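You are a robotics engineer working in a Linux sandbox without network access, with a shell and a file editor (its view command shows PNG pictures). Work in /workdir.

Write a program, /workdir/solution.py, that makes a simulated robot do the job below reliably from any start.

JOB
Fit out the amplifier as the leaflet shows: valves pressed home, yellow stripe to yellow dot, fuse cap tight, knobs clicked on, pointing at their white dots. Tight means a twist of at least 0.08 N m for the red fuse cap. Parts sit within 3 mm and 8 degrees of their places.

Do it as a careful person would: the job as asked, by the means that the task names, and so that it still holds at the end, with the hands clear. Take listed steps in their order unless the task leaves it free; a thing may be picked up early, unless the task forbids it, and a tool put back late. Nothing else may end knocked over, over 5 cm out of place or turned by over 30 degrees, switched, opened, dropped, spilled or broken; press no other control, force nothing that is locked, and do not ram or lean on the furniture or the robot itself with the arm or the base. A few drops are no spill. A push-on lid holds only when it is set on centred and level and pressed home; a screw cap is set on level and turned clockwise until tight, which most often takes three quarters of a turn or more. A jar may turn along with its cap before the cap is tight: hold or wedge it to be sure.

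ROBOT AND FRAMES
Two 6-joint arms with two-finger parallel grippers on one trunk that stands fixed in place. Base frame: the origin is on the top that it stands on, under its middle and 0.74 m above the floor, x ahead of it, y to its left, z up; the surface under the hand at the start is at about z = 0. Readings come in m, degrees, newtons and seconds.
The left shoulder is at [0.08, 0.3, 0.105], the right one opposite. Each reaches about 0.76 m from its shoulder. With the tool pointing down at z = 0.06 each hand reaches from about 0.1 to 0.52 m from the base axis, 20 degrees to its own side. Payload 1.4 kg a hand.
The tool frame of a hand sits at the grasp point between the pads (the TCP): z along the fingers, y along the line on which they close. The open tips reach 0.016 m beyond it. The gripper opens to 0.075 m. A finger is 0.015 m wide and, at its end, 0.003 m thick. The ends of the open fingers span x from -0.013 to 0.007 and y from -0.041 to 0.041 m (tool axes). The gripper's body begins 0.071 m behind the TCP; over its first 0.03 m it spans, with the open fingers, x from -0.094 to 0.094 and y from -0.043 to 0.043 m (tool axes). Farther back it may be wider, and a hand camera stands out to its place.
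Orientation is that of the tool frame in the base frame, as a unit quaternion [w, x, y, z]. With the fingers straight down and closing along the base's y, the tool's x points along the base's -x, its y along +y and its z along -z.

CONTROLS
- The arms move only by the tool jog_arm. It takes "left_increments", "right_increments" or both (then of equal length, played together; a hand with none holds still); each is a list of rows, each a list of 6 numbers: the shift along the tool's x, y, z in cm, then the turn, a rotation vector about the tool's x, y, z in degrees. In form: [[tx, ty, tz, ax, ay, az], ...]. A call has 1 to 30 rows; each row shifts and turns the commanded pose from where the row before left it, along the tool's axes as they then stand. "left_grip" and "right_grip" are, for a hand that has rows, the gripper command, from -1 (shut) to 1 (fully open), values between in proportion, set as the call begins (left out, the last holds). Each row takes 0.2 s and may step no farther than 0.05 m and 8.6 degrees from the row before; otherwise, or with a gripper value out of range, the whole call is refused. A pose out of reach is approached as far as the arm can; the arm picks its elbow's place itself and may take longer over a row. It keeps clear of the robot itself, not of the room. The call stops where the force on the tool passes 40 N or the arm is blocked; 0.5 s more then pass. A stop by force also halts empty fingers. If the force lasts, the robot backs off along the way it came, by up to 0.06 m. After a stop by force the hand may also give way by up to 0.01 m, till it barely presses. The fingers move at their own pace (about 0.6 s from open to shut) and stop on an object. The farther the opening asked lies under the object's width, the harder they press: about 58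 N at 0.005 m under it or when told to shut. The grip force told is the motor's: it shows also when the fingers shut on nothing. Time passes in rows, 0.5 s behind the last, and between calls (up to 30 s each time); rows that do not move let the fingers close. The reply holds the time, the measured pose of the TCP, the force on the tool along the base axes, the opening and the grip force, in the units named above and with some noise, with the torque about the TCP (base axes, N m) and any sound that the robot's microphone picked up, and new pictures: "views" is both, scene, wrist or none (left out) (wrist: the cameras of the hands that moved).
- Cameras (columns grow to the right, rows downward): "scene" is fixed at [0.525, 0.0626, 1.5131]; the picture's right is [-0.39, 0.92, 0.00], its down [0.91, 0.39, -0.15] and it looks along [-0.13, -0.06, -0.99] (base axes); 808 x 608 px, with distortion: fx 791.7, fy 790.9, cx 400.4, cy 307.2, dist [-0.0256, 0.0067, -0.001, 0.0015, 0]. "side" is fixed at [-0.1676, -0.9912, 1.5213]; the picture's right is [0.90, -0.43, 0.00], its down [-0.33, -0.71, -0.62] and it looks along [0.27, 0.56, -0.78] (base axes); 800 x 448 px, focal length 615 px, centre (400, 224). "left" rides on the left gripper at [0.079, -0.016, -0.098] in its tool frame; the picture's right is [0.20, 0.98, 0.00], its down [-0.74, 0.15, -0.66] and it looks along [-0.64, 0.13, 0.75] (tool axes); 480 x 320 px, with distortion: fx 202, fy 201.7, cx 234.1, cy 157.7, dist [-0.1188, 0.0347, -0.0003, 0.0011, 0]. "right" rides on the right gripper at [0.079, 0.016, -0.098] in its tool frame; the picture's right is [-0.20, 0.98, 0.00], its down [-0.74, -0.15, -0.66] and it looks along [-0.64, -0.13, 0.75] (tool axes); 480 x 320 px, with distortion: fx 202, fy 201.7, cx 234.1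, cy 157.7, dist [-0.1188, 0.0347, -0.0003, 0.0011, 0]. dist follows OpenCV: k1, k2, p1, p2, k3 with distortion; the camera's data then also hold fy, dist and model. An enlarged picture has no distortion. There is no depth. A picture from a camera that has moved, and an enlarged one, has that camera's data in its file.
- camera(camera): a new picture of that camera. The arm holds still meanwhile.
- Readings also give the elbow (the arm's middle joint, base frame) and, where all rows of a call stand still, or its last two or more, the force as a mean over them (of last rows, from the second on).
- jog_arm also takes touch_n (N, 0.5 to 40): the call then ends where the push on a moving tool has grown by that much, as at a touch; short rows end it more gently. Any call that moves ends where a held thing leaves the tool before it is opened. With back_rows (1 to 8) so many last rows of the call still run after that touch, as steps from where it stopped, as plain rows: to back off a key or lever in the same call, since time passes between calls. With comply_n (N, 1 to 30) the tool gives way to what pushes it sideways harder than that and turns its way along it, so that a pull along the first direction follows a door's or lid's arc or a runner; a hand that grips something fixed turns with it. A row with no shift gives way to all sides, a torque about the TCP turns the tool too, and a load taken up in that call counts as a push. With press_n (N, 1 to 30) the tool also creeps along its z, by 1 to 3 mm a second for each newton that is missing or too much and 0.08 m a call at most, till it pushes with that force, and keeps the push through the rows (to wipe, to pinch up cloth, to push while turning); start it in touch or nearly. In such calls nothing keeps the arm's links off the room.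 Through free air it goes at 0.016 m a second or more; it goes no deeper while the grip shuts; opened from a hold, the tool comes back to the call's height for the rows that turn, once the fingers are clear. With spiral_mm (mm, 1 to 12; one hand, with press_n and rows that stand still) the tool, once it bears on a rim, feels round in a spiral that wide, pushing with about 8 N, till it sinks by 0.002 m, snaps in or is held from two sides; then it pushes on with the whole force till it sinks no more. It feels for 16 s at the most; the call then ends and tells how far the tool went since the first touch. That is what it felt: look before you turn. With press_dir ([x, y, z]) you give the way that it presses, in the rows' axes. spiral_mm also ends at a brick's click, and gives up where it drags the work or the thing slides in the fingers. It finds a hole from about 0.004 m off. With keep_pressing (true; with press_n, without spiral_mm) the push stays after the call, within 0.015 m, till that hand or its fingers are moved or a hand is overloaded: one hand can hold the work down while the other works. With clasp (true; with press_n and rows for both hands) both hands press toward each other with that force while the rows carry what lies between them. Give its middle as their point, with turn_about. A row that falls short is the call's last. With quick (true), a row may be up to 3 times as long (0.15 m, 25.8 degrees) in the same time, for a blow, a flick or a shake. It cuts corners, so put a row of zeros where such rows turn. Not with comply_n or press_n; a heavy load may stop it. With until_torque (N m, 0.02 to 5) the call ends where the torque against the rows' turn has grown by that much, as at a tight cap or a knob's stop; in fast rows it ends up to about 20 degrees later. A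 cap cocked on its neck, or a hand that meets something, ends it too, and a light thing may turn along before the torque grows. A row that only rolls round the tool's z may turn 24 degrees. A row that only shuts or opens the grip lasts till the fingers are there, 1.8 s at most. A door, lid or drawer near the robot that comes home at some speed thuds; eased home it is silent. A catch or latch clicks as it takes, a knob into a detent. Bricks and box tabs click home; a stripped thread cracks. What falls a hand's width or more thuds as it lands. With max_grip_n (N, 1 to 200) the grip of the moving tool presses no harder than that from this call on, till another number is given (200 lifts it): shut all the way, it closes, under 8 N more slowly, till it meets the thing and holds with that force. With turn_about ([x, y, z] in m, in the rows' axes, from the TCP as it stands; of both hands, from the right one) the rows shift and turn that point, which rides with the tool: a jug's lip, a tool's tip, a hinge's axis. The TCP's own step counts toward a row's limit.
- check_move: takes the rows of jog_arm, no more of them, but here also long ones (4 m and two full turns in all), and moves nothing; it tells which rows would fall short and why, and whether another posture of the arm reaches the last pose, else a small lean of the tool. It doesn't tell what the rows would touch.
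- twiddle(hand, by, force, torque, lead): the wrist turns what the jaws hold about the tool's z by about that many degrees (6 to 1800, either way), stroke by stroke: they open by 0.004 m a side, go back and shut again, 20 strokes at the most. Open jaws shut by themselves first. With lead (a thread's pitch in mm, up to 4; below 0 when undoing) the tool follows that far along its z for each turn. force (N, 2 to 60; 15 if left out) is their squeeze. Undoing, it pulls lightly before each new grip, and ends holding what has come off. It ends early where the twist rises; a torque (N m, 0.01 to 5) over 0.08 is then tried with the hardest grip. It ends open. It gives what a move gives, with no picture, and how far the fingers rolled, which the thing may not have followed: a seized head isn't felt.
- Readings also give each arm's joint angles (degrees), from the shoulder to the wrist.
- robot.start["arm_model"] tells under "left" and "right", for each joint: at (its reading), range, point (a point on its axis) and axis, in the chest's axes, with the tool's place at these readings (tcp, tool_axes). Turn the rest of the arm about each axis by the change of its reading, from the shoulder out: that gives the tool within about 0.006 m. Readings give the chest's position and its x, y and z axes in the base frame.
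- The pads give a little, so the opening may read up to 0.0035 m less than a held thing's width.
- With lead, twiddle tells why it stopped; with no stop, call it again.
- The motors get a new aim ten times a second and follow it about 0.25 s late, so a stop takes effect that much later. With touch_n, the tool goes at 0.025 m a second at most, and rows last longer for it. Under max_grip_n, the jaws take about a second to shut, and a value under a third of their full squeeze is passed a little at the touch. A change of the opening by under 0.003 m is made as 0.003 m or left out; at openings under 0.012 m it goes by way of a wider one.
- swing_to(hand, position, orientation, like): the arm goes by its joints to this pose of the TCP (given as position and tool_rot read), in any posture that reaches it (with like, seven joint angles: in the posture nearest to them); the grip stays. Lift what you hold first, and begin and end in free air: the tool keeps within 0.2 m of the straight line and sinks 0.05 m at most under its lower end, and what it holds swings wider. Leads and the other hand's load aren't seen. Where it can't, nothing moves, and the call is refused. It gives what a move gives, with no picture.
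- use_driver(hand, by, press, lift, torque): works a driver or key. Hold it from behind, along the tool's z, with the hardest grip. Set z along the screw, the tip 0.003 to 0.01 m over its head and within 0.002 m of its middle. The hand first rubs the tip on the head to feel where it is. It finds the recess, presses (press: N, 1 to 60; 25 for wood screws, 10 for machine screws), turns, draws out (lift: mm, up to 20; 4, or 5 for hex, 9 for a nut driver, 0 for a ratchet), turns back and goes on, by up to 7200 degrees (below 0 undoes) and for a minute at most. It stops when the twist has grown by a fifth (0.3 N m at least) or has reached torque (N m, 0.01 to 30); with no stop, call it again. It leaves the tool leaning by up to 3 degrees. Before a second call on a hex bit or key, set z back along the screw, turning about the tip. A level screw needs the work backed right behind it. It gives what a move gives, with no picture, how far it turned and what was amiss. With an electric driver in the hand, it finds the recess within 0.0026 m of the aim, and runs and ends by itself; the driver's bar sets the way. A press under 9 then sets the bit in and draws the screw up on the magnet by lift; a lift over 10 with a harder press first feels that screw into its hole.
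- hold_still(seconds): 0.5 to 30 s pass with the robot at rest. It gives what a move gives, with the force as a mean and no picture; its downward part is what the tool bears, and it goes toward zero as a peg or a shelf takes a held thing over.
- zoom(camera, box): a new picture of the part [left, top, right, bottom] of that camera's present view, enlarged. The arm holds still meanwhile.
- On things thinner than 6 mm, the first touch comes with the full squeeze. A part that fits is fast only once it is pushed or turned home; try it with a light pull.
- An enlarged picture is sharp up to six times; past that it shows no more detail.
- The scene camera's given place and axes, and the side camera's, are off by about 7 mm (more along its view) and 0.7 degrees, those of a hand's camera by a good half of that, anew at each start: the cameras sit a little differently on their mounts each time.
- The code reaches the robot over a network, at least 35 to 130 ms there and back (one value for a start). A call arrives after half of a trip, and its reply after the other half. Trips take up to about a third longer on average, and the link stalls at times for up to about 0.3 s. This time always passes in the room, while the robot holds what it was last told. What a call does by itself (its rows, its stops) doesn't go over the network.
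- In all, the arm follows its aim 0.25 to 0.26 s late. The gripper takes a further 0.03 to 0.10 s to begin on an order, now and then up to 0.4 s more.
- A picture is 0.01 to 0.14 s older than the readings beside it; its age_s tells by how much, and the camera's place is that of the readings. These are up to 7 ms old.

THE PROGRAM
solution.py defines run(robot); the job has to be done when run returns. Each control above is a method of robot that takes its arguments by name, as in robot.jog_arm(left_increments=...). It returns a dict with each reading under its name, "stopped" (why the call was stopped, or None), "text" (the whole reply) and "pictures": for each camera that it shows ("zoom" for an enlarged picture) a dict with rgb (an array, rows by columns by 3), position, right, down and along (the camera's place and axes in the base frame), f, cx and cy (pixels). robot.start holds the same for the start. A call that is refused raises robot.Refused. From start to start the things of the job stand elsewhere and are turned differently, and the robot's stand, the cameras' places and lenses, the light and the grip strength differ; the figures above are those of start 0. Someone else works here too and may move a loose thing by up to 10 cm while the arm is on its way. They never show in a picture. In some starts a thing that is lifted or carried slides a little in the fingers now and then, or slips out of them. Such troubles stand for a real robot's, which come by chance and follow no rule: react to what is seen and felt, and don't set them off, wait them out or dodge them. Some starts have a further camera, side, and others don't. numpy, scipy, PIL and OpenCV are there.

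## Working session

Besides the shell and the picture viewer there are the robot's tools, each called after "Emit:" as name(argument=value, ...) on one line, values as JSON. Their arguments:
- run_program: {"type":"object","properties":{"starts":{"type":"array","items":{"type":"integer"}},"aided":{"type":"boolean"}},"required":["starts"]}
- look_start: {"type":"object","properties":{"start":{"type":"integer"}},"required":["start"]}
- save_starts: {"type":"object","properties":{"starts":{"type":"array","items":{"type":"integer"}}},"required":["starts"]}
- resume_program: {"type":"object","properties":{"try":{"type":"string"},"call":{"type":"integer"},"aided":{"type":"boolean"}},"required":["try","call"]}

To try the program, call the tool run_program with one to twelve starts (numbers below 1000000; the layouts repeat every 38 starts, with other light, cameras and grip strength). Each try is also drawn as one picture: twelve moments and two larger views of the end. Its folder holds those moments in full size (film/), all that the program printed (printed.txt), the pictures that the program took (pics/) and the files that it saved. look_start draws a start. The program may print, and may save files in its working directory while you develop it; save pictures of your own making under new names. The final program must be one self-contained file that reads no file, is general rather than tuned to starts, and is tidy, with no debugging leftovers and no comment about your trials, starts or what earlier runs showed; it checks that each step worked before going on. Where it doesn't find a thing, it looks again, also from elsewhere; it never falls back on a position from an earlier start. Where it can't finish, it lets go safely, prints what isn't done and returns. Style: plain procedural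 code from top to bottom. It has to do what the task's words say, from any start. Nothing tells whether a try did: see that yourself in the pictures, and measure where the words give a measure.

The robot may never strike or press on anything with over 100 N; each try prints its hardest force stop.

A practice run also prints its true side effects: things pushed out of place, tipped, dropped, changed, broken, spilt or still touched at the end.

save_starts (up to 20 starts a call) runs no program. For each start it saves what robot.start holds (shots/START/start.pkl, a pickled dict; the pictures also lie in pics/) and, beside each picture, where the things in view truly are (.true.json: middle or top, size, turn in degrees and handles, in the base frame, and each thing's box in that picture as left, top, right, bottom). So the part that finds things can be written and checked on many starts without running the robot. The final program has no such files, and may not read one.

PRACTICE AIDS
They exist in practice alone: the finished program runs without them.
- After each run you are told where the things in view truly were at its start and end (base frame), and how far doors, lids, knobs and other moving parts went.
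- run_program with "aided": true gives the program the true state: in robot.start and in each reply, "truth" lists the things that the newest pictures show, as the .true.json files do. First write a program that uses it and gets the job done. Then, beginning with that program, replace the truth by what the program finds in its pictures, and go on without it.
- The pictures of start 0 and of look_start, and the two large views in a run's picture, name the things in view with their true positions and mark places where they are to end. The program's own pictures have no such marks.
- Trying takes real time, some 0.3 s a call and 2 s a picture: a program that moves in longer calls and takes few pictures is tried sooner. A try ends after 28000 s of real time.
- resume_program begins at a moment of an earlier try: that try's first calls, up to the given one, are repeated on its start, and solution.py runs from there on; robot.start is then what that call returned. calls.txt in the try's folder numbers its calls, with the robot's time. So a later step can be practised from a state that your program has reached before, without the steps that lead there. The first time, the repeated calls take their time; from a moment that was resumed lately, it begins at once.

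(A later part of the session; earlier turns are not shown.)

```bash
cd /workdir && cat src/d_cameras.py src/e_outline.py
```

```text
# ---------------------------------------------------------------- cameras

def stated_pose(picture):
    axes = np.stack([picture["right"], picture["down"], picture["along"]], 1)
    pose = shift(picture["position"])
    pose[:3, :3] = Rotation.from_matrix(axes).as_matrix()
    return pose


def hand_camera(hand, joints, errors=None):
    errors = S.arm[hand].errors if errors is None else errors
    return true_frames(hand, joints, errors)[6] @ S.arm[hand].mount @ from_vector(errors[3])


def camera_pose(camera):
    return S.scene_pose if camera == "scene" else hand_camera(camera, S.arm[camera].joints)


def raw_pixels(camera, pose, points):
    """Where points fall in a camera's plain, distorted picture."""
    lens = S.lens[camera]
    local = carry(inverse(pose), points)
    flat = local[..., :2] / np.maximum(local[..., 2:], 1e-3)
    square = np.minimum((flat ** 2).sum(-1, keepdims=True), 3.0)
    k1, k2 = lens.get("dist", (0, 0))[:2]
    return flat * (1 + k1 * square + k2 * square ** 2) * lens["f"] + [lens["cx"], lens["cy"]]


def picture_size(camera):
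    return np.array(S.lens[camera]["rgb"].shape[1::-1])


def in_frame(camera, pose, points, border=10):
    pixels = raw_pixels(camera, pose, points)
    return ((pixels > border) & (pixels < picture_size(camera) - border)).all(-1)


def around(points, border):
    """Points that enclose the given ones with a border."""
    return (np.atleast_2d(points)[:, None] + border * np.vstack([np.eye(3), -np.eye(3)])).reshape(-1, 3)


def look(camera, points=None):
    """An undistorted picture that is enlarged to just show these points."""
    size = picture_size(camera)
    middle, half = size / 2, size / 2
    if points is not None:
        pixels = np.clip(raw_pixels(camera, camera_pose(camera), points), 0, size)
        half = half * np.clip(((np.ptp(pixels, axis=0) + 6) / size).max(), 1 / 6, 1)
        middle = np.clip((pixels.min(0) + pixels.max(0)) / 2, half, size - half)
    picture = S.robot.zoom(camera=camera, box=[int(round(v)) for v in np.r_[middle - half, middle + half]])
    return as_view(camera, picture["pictures"]["zoom"])


def as_view(camera, picture):
    view = SimpleNamespace(camera=camera, rgb=picture["rgb"].astype(np.float32), f=picture["f"],
                           centre=np.array([picture["cx"], picture["cy"]]) - 0.5, pose=S.scene_pose,
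                           size=np.array(picture["rgb"].shape[1::-1]), colours={})
    if camera != "scene":
        view.joints = nominal_joints(camera, stated_pose(picture) @ inverse(S.arm[camera].mount))[0]
        view.pose = hand_camera(camera, view.joints)
    view.robot = robot_balls(view)
    return view


def project(view, points, pose=None):
    local = carry(inverse(view.pose if pose is None else pose), points)
    return local[..., :2] / np.maximum(local[..., 2:], 1e-3) * view.f + view.centre


def sample(view, points, image=None):
    """The picture's values at world points (..., 3); NaN outside the picture."""
    image = view.rgb if image is None else image
    pixels = np.clip(project(view, points.reshape(-1, 3)), -9, 9999).astype(np.float32)
    padded = np.resize(pixels, (len(pixels) // 1000 + 1, 1000, 2))
    values = cv2.remap(image, padded, None, cv2.INTER_LINEAR, borderValue=(np.nan,) * 3)
    return values.reshape((-1,) + image.shape[2:])[:len(pixels)].reshape(points.shape[:-1] + image.shape[2:])


def plane_points(pose, half, step):
    """A grid on the x-y plane of a pose; the first index runs along x."""
    xs, ys = (np.arange(-round(h / step), round(h / step) + 1) * step for h in np.broadcast_to(half, 2))
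    return carry(pose, lattice(xs, ys, [0.0])).reshape(len(xs), len(ys), 3)


def ring_mean(image, inner, outer):
    """Mean of an image over a ring (radii in cells) round each cell, leaving out NaN."""
    radius = np.hypot(*np.mgrid[-int(outer):int(outer) + 1, -int(outer):int(outer) + 1])
    ring = ((radius >= inner) & (radius <= outer)).astype(np.float32)
    known = cv2.filter2D(np.isfinite(image).astype(np.float32), -1, ring)
    return np.where(known > 0.5 * ring.sum(), cv2.filter2D(np.nan_to_num(image), -1, ring) / (known + 1e-6), np.nan)


def peak(image):
    """Place (to a fraction of a cell) and value of an image's maximum; no value on its border."""
    i, j = np.unravel_index(image.argmax(), image.shape)
    if not (0 < i < image.shape[0] - 1 and 0 < j < image.shape[1] - 1):
        return np.array([i, j]), -np.inf
    lines = image[i - 1:i + 2, j], image[i, j - 1:j + 2]
    return np.array([i, j]) + [(a - c) / min(2 * (a - 2 * b + c), -1e-9) for a, b, c in lines], image[i, j]


# ---------------------------------------------------------------- the chassis as a measuring standard

def socket_pattern(view, guess, reach, turns, scales=(1.0,)):
    """Search round a guessed chassis pose for the seven white sockets.

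    Returns the best chassis pose and, for each socket that shows, its number and pixel.
    """
    step, span = 2 * MM, 80
    points = plane_points(lifted(guess, SOCKET_TOP), reach + span * step, step)
    white = np.log(sample(view, points, view.rgb.min(2)) + 10)
    rim = ring_mean(white, 5.5, 7)
    response = np.nan_to_num(np.minimum(rim - ring_mean(white, 10, 12), 3 * (rim - ring_mean(white, 0, 5))))
    response = np.clip(response, 0, 0.5)
    wide, size = ndimage.gaussian_filter(response, 1), len(response) - 2 * span
    best = (-1.0,)
    for angle, scale in lattice(turns, scales):
        cells = np.rint(carry(turn(2, angle), SOCKETS)[:, :2] * scale / step).astype(int) + span
        total = sum(wide[i:i + size, j:j + size] for i, j in cells)
        if total.max() > best[0]:
            best = total.max(), angle, cells, np.array(np.unravel_index(total.argmax(), total.shape))
    _, angle, cells, corner = best
    found = []
    for number, (i, j) in enumerate(cells + corner):
        place, value = peak(wide[i - 4:i + 5, j - 4:j + 5])
        if value > 0.1:
            found.append((number, project(view, points[int(i - 3.5 + place[0]), int(j - 3.5 + place[1])])))
    return guess @ shift(np.r_[(corner - size // 2) * step, 0]) @ turn(2, angle), found


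MARKS = np.vstack([SOCKETS, YELLOW_DOTS, WHITE_DOTS])


def measure_marks(view, chassis, reach):
    """Number and pixel of each ring of pin holes and each dot that shows near its place."""
    step = MM / 4
    flat = plane_points(np.eye(4), 12 * MM, step)
    holes = carry(turn(2, (22.5 + 45 * np.arange(8)) * DEG), np.array([8.7 * MM, 0, 0]))
    ring = cv2.GaussianBlur(np.float32(length(flat[:, :, None] - holes).min(2) > 1.3 * MM), (0, 0), 1.5)
    band = np.float32(np.abs(length(flat) - 9 * MM) < 2.4 * MM)
    dot = cv2.GaussianBlur(np.float32(length(flat) < 2 * MM), (0, 0), 1.5)[35:-35, 35:-35]
    grey, yellow = view.rgb.mean(2), view.rgb @ np.float32([1, 1, -2])
    found = []
    for number, mark in enumerate(MARKS):
        template, image, mask, needed = ((ring, grey, band, 0.6) if number < 7 else
                                         (dot, yellow if number < 14 else grey, None, 0.8))
        patch = sample(view, plane_points(chassis @ shift(mark), len(template) // 2 * step + reach, step), image)
        if np.isfinite(patch).all() and np.ptp(patch) > 30:
            match = cv2.matchTemplate(patch, template, cv2.TM_CCOEFF_NORMED, mask=mask)
            place, value = peak(np.nan_to_num(match, posinf=0, neginf=0))
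            if value > needed:
                found.append((number, project(view, carry(chassis, mark + np.r_[place - len(match) // 2, 0] * step))))
    return found


def resect(view, chassis, found, doubt):
    """The camera pose from which the marks fall on their pixels, its covariance, and the marks that agree."""
    marks, pixels = carry(chassis, MARKS[[number for number, _ in found]]), np.array([pixel for _, pixel in found])
    noise = 0.15 + 0.06 * MM * view.f / length(marks - view.pose[:3, 3]).mean()

    def misfit(change):
        return np.r_[(project(view, marks, view.pose @ from_vector(change)) - pixels).ravel() / noise,
                     change / np.repeat(doubt, 3)]

    fit = least_squares(misfit, np.zeros(6), loss="soft_l1", x_scale=0.01)
    agreeing = (length(fit.fun[:-6].reshape(-1, 2)) < 4).sum()
    return view.pose @ from_vector(fit.x), np.linalg.inv(fit.jac.T @ fit.jac), agreeing


def locate_camera(view, chassis, doubt):
    """Pose of a view as the chassis tells it, with its covariance; None if too little shows."""
    _, found = socket_pattern(view, chassis, 0.07, np.arange(-8, 9) * DEG, (0.9, 0.95, 1.0, 1.05, 1.1))
    trial = SimpleNamespace(**vars(view))
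    for reach in (4 * MM, 2.5 * MM, 1.5 * MM, None):
        if len(found) < 4:
            return None
        trial.pose, covariance, agreeing = resect(view, chassis, found, doubt)
        found = measure_marks(trial, chassis, reach) if reach else found
    return (trial.pose, covariance) if agreeing >= 10 else None


def chassis_from(view, guess, reach):
    """The level chassis pose that a view shows, taking the view's own pose as right."""
    chassis, _ = socket_pattern(view, guess, reach, np.arange(0, 360, 2) * DEG)
    for _ in range(2):
        located = locate_camera(view, chassis, (0.01, 0.7 * DEG))
        if located is None:
            return None
        seen = view.pose @ inverse(located[0]) @ chassis
        ray = seen[:3, 3] - view.pose[:3, 3]
        chassis = shift(seen[:3, 3] - ray * seen[2, 3] / ray[2]) @ turn(2, heading(seen))
    return chassis


def find_leaflet(view):
    """Pose of the leaflet's sloping face: the whitest patch of its size."""
    white = cv2.GaussianBlur(np.log(view.rgb.min(2) + 10), (0, 0), 1.5)
    edge = np.linspace(-1, 1, 15)
    rim = np.vstack([lattice(edge, (-1, 1), [0]), lattice((-1, 1), edge, [0])])
    inside, outside = (rim * [0.21 + d, 0.1485 + d, 0] + [0, 0.1485, 0] for d in (-0.008, 0.012))
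    x, y, angle = lattice(np.arange(0.4, 0.8, 0.008), np.arange(-0.6, 0.4, 0.008), np.arange(-8, 9, 4) * DEG).T
    poses = shift(np.c_[x, y, 0 * x]) @ turn(2, angle - np.pi / 2) @ turn(0, 60 * DEG)
    inner, outer = (sample(view, carry(poses, points), white) for points in (inside, outside))
    bright = inner > np.percentile(white, 80)
    return poses[np.nan_to_num(np.clip(inner - outer, -0.2, 0.2) * bright).sum(1).argmax()]


# ---------------------------------------------------------------- calibration

USUAL_ERRORS = np.array([np.zeros(6), [0, 0.04, 0.07, 0.3, 0.75, 0.5], [0, 0, 0, 0, -1.1, 0], np.zeros(6)]) * DEG
ERROR_SPREAD = np.array([np.full(6, 3 * DEG), np.array([0.01, 0.04, 0.05, 0.2, 0.5, 0.5]) * DEG,
                         np.repeat([0.02, 1 * DEG], 3), np.repeat([0.005, 0.4 * DEG], 3)])


def fit_arm(hand):
    """Fit the arm's errors to all camera poses located so far; returns each pose's misfit."""
    arm = S.arm[hand]
    joints, seen, covariance = (np.array(column) for column in zip(*arm.sightings))
    play = np.diag(np.repeat([0.4 * MM, 0.08 * DEG], 3) ** 2)
    weight = np.linalg.inv(np.linalg.cholesky(covariance + play))

    def misfit(scaled):
        errors = USUAL_ERRORS + scaled.reshape(4, 6) * ERROR_SPREAD
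        return np.r_[(weight @ to_vector(inverse(seen) @ hand_camera(hand, joints, errors))[..., None]).ravel(), scaled]

    fit = least_squares(misfit, ((arm.errors - USUAL_ERRORS) / ERROR_SPREAD).ravel(), loss="soft_l1", f_scale=2.0)
    arm.errors = USUAL_ERRORS + fit.x.reshape(4, 6) * ERROR_SPREAD
    return length(fit.fun[:-24].reshape(-1, 6))


def viewpoints(hand, target, distances, flattest, count):
    """Random joint readings at which the hand's camera has a point well ahead of the fingers."""
    slant, azimuth, roll, distance, ahead = S.random.uniform(
        (0, -np.pi, -np.pi, distances[0], 8 * DEG), (flattest, np.pi, np.pi, distances[1], 22 * DEG), (count, 5)).T
    cameras = (shift(target) @ turn(2, azimuth) @ turn(1, np.pi - slant) @ turn(2, roll)
               @ shift(np.multiply.outer(-distance, UP)) @ turn(0, -ahead))
    joints, room = joints_for(hand, cameras @ inverse(S.arm[hand].mount))
    return joints[(room > 6 * DEG) & (np.abs(joints[:, 4]) < 70 * DEG)]


def calibrate(hand, count=14):
    """Look at the chassis from many postures and fit the arm's errors."""
    arm = S.arm[hand]
    set_jaws(hand, 0.0, 5)
    marks, balls = carry(S.chassis.pose, MARKS), load_balls(hand)
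    for _ in range(3):
        choices = viewpoints(hand, marks.mean(0), (0.2, 0.33), 50 * DEG, 12000)
        choices = choices[(clearance(hand, choices, balls, obstacles(hand)) > 0.045)
                          & (lowest(hand, choices, balls) > HEADROOM + 0.02)
                          & in_frame(hand, hand_camera(hand, choices), marks, 20).all(1)]
        chosen = [choices[lowest(hand, choices, balls).argmax()]]
        while len(chosen) < count:
            chosen.append(choices[length((choices[:, None] - chosen) * [2, 2, 2, 1, 1, 0.7]).min(1).argmax()])
        joints = chosen[0]
        while chosen:
            joints = chosen.pop(length(np.array(chosen) - joints).argmin())
            travel(hand, joints)
            view = look(hand, around(marks, 0.015 if len(arm.sightings) > 2 else 0.05))
            located = locate_camera(view, S.chassis.pose, (0.03, 5 * DEG))
            if located:
                arm.sightings.append((view.joints, *located))
                misfits = fit_arm(hand)
        if len(arm.sightings) > 0.7 * count and np.median(misfits) < 3:
            return
    raise Setback(f"the {hand} arm could not be calibrated")


# ---------------------------------------------------------------- fitting outlines to pictures

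# What shows of each round part, in mm.  Sides: height and radius at both ends, and a
# weight; rims: height, radius and a weight.
VALVE_SIDES, VALVE_RIMS = [(1.5, 15.7, 19, 15.75, 2.0), (-10, 4, -2, 4, 0.3)], [(0.3, 15.65, 1.5)]
SIDES = {
    "tall": VALVE_SIDES + [(25, 14.2, 80, 14.3, 0.5)],
    "short": VALVE_SIDES + [(25, 13.4, 48, 13.5, 0.5)],
    "fat": VALVE_SIDES + [(26, 15.4, 53, 21.7, 0.5), (63, 21.6, 80, 15.6, 0.4), (83, 15.5, 92, 15.5, 0.3)],
    "can": [(2, 19.45, 74, 19.45, 0.7)],
    "knob": [(1, 12.1, 16.5, 12.1, 1.0)],
    "cap": [(4, 13, 22, 13, 1.0)],
    "fuse": [(1, 3.05, 6, 3.05, 1.0), (8, 2.9, 24, 2.9, 0.5), (26, 3.05, 31, 3.05, 2.0)],
}
RIMS = {
    "tall": VALVE_RIMS + [(20.1, 15.8, 0.4), (32.3, 12.3, 0.5), (75, 12.3, 0.4)],
    "short": VALVE_RIMS + [(19.4, 15.9, 0.5), (26.3, 11.8, 0.4), (45.1, 11.5, 0.4)],
    "fat": VALVE_RIMS + [(20.3, 15.7, 0.6), (35.3, 13.4, 0.4), (84, 13, 0.4)],
    "can": [(0, 19.4, 0.7), (79, 17.3, 1.0), (79, 6.7, 3.0)],
    "knob": [(0.3, 12.1, 1.0), (17.4, 11.9, 1.0)],
    "cap": [(0, 12.4, 1.0), (25.6, 12.1, 1.0)],
    "fuse": [(0.4, 2.95, 1.0), (25.5, 3.0, 1.0), (31.6, 2.95, 1.0)],
}
DOMES = {"tall": (82.5, 13.7, 6.3, 0.8), "short": (50, 13.1, 7, 0.8), "fat": (93, 14, 8, 0.8)}
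HEIGHT = {"tall": 91 * MM, "short": 58 * MM, "fat": 102 * MM, "can": 79 * MM, "knob": 18 * MM, "cap": 26 * MM,
          "fuse": 32 * MM, "large block": BLOCK_TOP, "small block": BLOCK_TOP}
VALVES = ("tall", "short", "fat")
OPAQUE = {kind: [rod(15.3, 0.6, 19.5), rod(13.8, 1, 21.5), rod(6, 26, z), rod(radius - 1.5, z, z + 4)]
          for kind, (z, radius, _, _) in DOMES.items()}
OPAQUE.update(can=[rod(18.5, 0.5, 75), rod(16.5, 70, 78.5)], knob=[rod(11.4, 0.5, 17.3)], cap=[rod(11.9, 0.5, 25.3)],
              fuse=[rod(2.6, 0.5, 31.4)])
OPAQUE.update({kind: [(centre, half - 0.5 * MM, 0) for centre, half, _ in SOLIDS[kind]] for kind in HOLES})


def middle(item):
    return carry(item.pose, HEIGHT[item.kind] / 2 * UP)


def circle(z, radius, weight, x=0.0, y=0.0):
    angle = np.linspace(0, 2 * np.pi, int(2.5 * radius) + 6, endpoint=False)
    cos, sin, one = np.cos(angle), np.sin(angle), np.ones(len(angle))
    return np.c_[x + radius * cos, y + radius * sin, z * one, -sin, cos, 0 * one, weight * one]


def block_edges(kind):
    x, y, _ = SOLIDS[kind][0][1] / MM
    rows = [lattice(np.arange(4 - x, x, 5), (-y, y), (0, 18), [1], [0], [0], [0.5]),
            lattice((-x, x), np.arange(4 - y, y, 5), (0, 18), [0], [1], [0], [0.5])]
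    rows += [circle(18, 10.25, 1.0, *hole[:2] / MM) for hole in HOLES[kind]]
    return rows + [circle(18, 4, 0.5, *FUSE_HOLE[:2] / MM)] * (kind == "small block")


def dome_edge(eye, z, radius, rise, weight):
    stretch = np.array([radius, radius, rise])
    toward = unit((eye - z * UP) / stretch)
    level = unit(np.cross(toward, [1e-6, 0, 1]))
    axes = np.array([level, np.cross(toward, level), toward])
    rows = circle(0, radius, weight)
    points, tangents = rows[:, :3] / radius @ axes * stretch, unit(rows[:, 3:6] @ axes * stretch)
    return np.c_[points + z * UP, tangents, rows[:, 6]][points[:, 2] > -1]


def round_edges(kind, eye):
    away, bearing = np.hypot(*eye[:2]), np.arctan2(eye[1], eye[0])
    rows = [circle(*rim) for rim in RIMS[kind]] + ([dome_edge(eye, *DOMES[kind])] if kind in DOMES else [])
    for z0, r0, z1, r1, weight in SIDES[kind]:
        slope = (r1 - r0) / (z1 - z0)
        grazing = (r0 - slope * (z0 - eye[2])) / max(away, 1e-6)
        if abs(grazing) < 0.9:
            z = np.linspace(z0, z1, int((z1 - z0) / 2.5) + 2)
            for angle in bearing + np.array([-1, 1]) * np.arccos(grazing):
                out = np.array([np.cos(angle), np.sin(angle), 0])
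                points = np.outer(r0 + slope * (z - z0), out) + np.outer(z, UP)
                rows.append(np.c_[points, np.tile(unit(slope * out + UP), (len(z), 1)), np.full(len(z), weight)])
        elif abs(slope) > 0.1:
            rows.append(circle(*((z0, r0) if r0 > r1 else (z1, r1)), weight))
    return rows


def outline(kind, eye):
    """Points on the edges that an eye (in the thing's frame) sees, their tangents and weights."""
    rows = np.vstack(block_edges(kind) if kind in HOLES else round_edges(kind, eye / MM))
    return rows[:, :3] * MM, rows[:, 3:6], rows[:, 6]


def robot_balls(view):
    """Balls in the world that cover the robot as it stands when a picture is taken."""
    found = []
    for hand, arm in S.arm.items():
        frames = true_frames(hand, view.joints if hand == view.camera else arm.joints)
        groups = [(6, finger_balls(arm.opening)), (6, body_balls(hand)[:-1 if hand == view.camera else None])]
        groups += [(k, np.array(balls) * MM) for k, balls in ARM_BALLS.items() if hand != view.camera]
        groups += [(k, lattice([0], [0], heights, [radius]) * MM)
                   for k, heights, radius in ((0, (-75, -45), 36), (1, (0, 45, 95), 44))]
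        found += [np.c_[carry(frames[k], balls[:, :3]), balls[:, 3] * 1.15 + MM] for k, balls in groups]
    return np.vstack(found)


def toward_eye(view, points):
    """Steps from each point toward a view's camera."""
    return points[:, None] + unit(view.pose[:3, 3] - points)[:, None] * np.geomspace(1.5 * MM, 0.12, 20)[:, None]


def facing(view, points, item):
    """Which points an item's own body leaves in sight."""
    return solid_distance(OPAQUE[item.kind], carry(inverse(item.pose), toward_eye(view, points))).min(1) > 0


def in_sight(view, points, others=()):
    """Which points lie in a picture, hidden neither by the robot nor by these things."""
    eye = view.pose[:3, 3]
    centres = view.robot[:, :3] - eye
    along = unit(points - eye) @ centres.T
    seen = ~((along > 0) & (along < length(points - eye)[:, None])
             & ((centres ** 2).sum(1) - along ** 2 < view.robot[:, 3] ** 2)).any(1)
    seen &= (np.abs(project(view, points) + 0.5 - view.size / 2) < view.size / 2 - 3).all(1)
    if others and seen.any():
        seen[seen] = gap(toward_eye(view, points[seen]), np.zeros(1), others, -1.0, 0.0) > -MM
    return seen


def edge_profiles(view, item, reach, others):
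    """How strong an edge the picture has across each visible point of an item's outline.

    Returns the points, the directions across, weights, strengths from 0 to 1 at 49
    offsets within the reach, and the weights of the points that other things hide.
    """
    eye = view.pose[:3, 3]
    points, tangents, weights = outline(item.kind, carry(inverse(item.pose), eye))
    points, tangents = carry(item.pose, points), tangents @ item.pose[:3, :3].T
    across = np.cross(tangents, unit(points - eye))
    weights, across = weights * length(across), unit(across)
    front, seen = facing(view, points, item), in_sight(view, points, others)
    covered = weights[front & ~seen]
    points, tangents, across, weights = (column[front & seen] for column in (points, tangents, across, weights))
    if not len(points):
        return points, across, weights, np.zeros((0, 49)), covered
    step, pixel = reach / 24, length(points - eye).mean() / view.f
    fine = int(np.ceil(step / pixel))
    blur = max(1.0 * pixel, 0.7 * step, 0.2 * MM)
    offsets = np.arange(-28 * fine, 28 * fine + 1) * step / fine
    grid = (points[:, None, None] + tangents[:, None, None] * np.linspace(-0.9, 0.9, 5)[:, None, None] * MM
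            + across[:, None, None] * offsets[:, None])
    colours = np.log(sample(view, grid).mean(1) + 25)
    slope = length(ndimage.gaussian_filter1d(colours, blur * fine / step, axis=1, order=1)) * blur * fine / step
    strength = np.nan_to_num(slope[:, 4 * fine:-4 * fine:fine])
    return points, across, weights, strength / (strength + 0.06), covered


def fit_outline(item, views, frame, doubt, others=()):
    """Move an item till its outline lies on the pictures' edges.

    `doubt` tells how far it may shift along and turn about the axes of `frame`.
    Returns the new pose and how well edges back the outline there, from 0 to 1.
    """
    doubt, state = np.array(doubt, float), np.zeros(6)
    trial = thing(item.kind, item.pose)
    spread = max(doubt[:3].max(), doubt[3:].max() * HEIGHT[item.kind] / 2)
    for reach, stepper in ((max(3 * spread, 4 * MM), best_step), (3.5 * MM, best_step), (2 * MM, fine_step),
                           (2 * MM, fine_step), (2 * MM, None)):
        points, across, weights, strength, covered = map(
            np.concatenate, zip(*(edge_profiles(view, trial, reach, others) for view in views)))
        if weights.sum() < 6:
            return item.pose, 0.0
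        if stepper:
            centre = carry(frame, doubt[:3] * state[:3])
            effect = np.c_[across @ frame[:3, :3], np.cross(points - centre, across) @ frame[:3, :3]] * doubt
            state = state + stepper(effect / (reach / 24), weights, strength, state)
            trial.pose = frame @ from_vector(doubt * state) @ inverse(frame) @ item.pose
    crests = (strength[:, 1:-1] > strength[:, :-2]) & (strength[:, 1:-1] >= strength[:, 2:])
    hits = (strength[:, 1:-1] * crests * np.exp(-0.5 * (np.arange(-23, 24) / 7) ** 2)).max(1)
    return trial.pose, hits @ weights / max(weights.sum(), 0.7 * (weights.sum() + covered.sum()))


def best_step(effect, weights, strength, state):
    """Random search, ever narrower, for the change of state that gathers most edge strength."""
    best = np.zeros(6)
    rows = np.arange(len(effect))
    shape = np.linalg.cholesky(np.linalg.inv(np.eye(6) + (effect.T * weights) @ effect / weights.sum() / 14 ** 2))
    for width in (1.0, 0.6, 0.35, 0.2, 0.1):
        smooth = ndimage.gaussian_filter1d(strength, 2.5 * width, axis=1)
        smooth[:, [0, -1]] = strength.mean(1, keepdims=True)
        steps = best + np.vstack([np.zeros(6), S.random.normal(0, width, (800, 6)) @ shape.T])
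        gathered = smooth[rows, np.clip(np.rint(steps @ effect.T).astype(int) + 24, 0, 48)] @ weights
        best = steps[(gathered - 0.25 * ((state + steps) ** 2).sum(1)).argmax()]
    return best


def fine_step(effect, weights, strength, state):
    """Robust least-squares change of state toward the nearest strong edges."""
    rows = np.arange(len(effect))
    place = np.clip((strength * np.exp(-0.5 * ((np.arange(49) - 24) / 16) ** 2)).argmax(1), 1, 47)
    for _ in range(3):
        a, b, c = (strength[rows, place + k] for k in (-1, 0, 1))
        place = np.clip(place + (c > b) * 1 - (a > b), 1, 47)
    offsets = place - 24 + np.clip((a - c) / np.minimum(2 * (a - 2 * b + c), -1e-6), -1, 1)
    change = np.zeros(6)
    for scale in (10, 6, 3.6, 3.6):
        trust = weights * (b / 6) ** 2 / (1 + ((offsets - effect @ change) / scale) ** 2)
        change = np.linalg.solve((effect.T * trust) @ effect + np.eye(6), (effect.T * trust) @ offsets - state)
    return change
```

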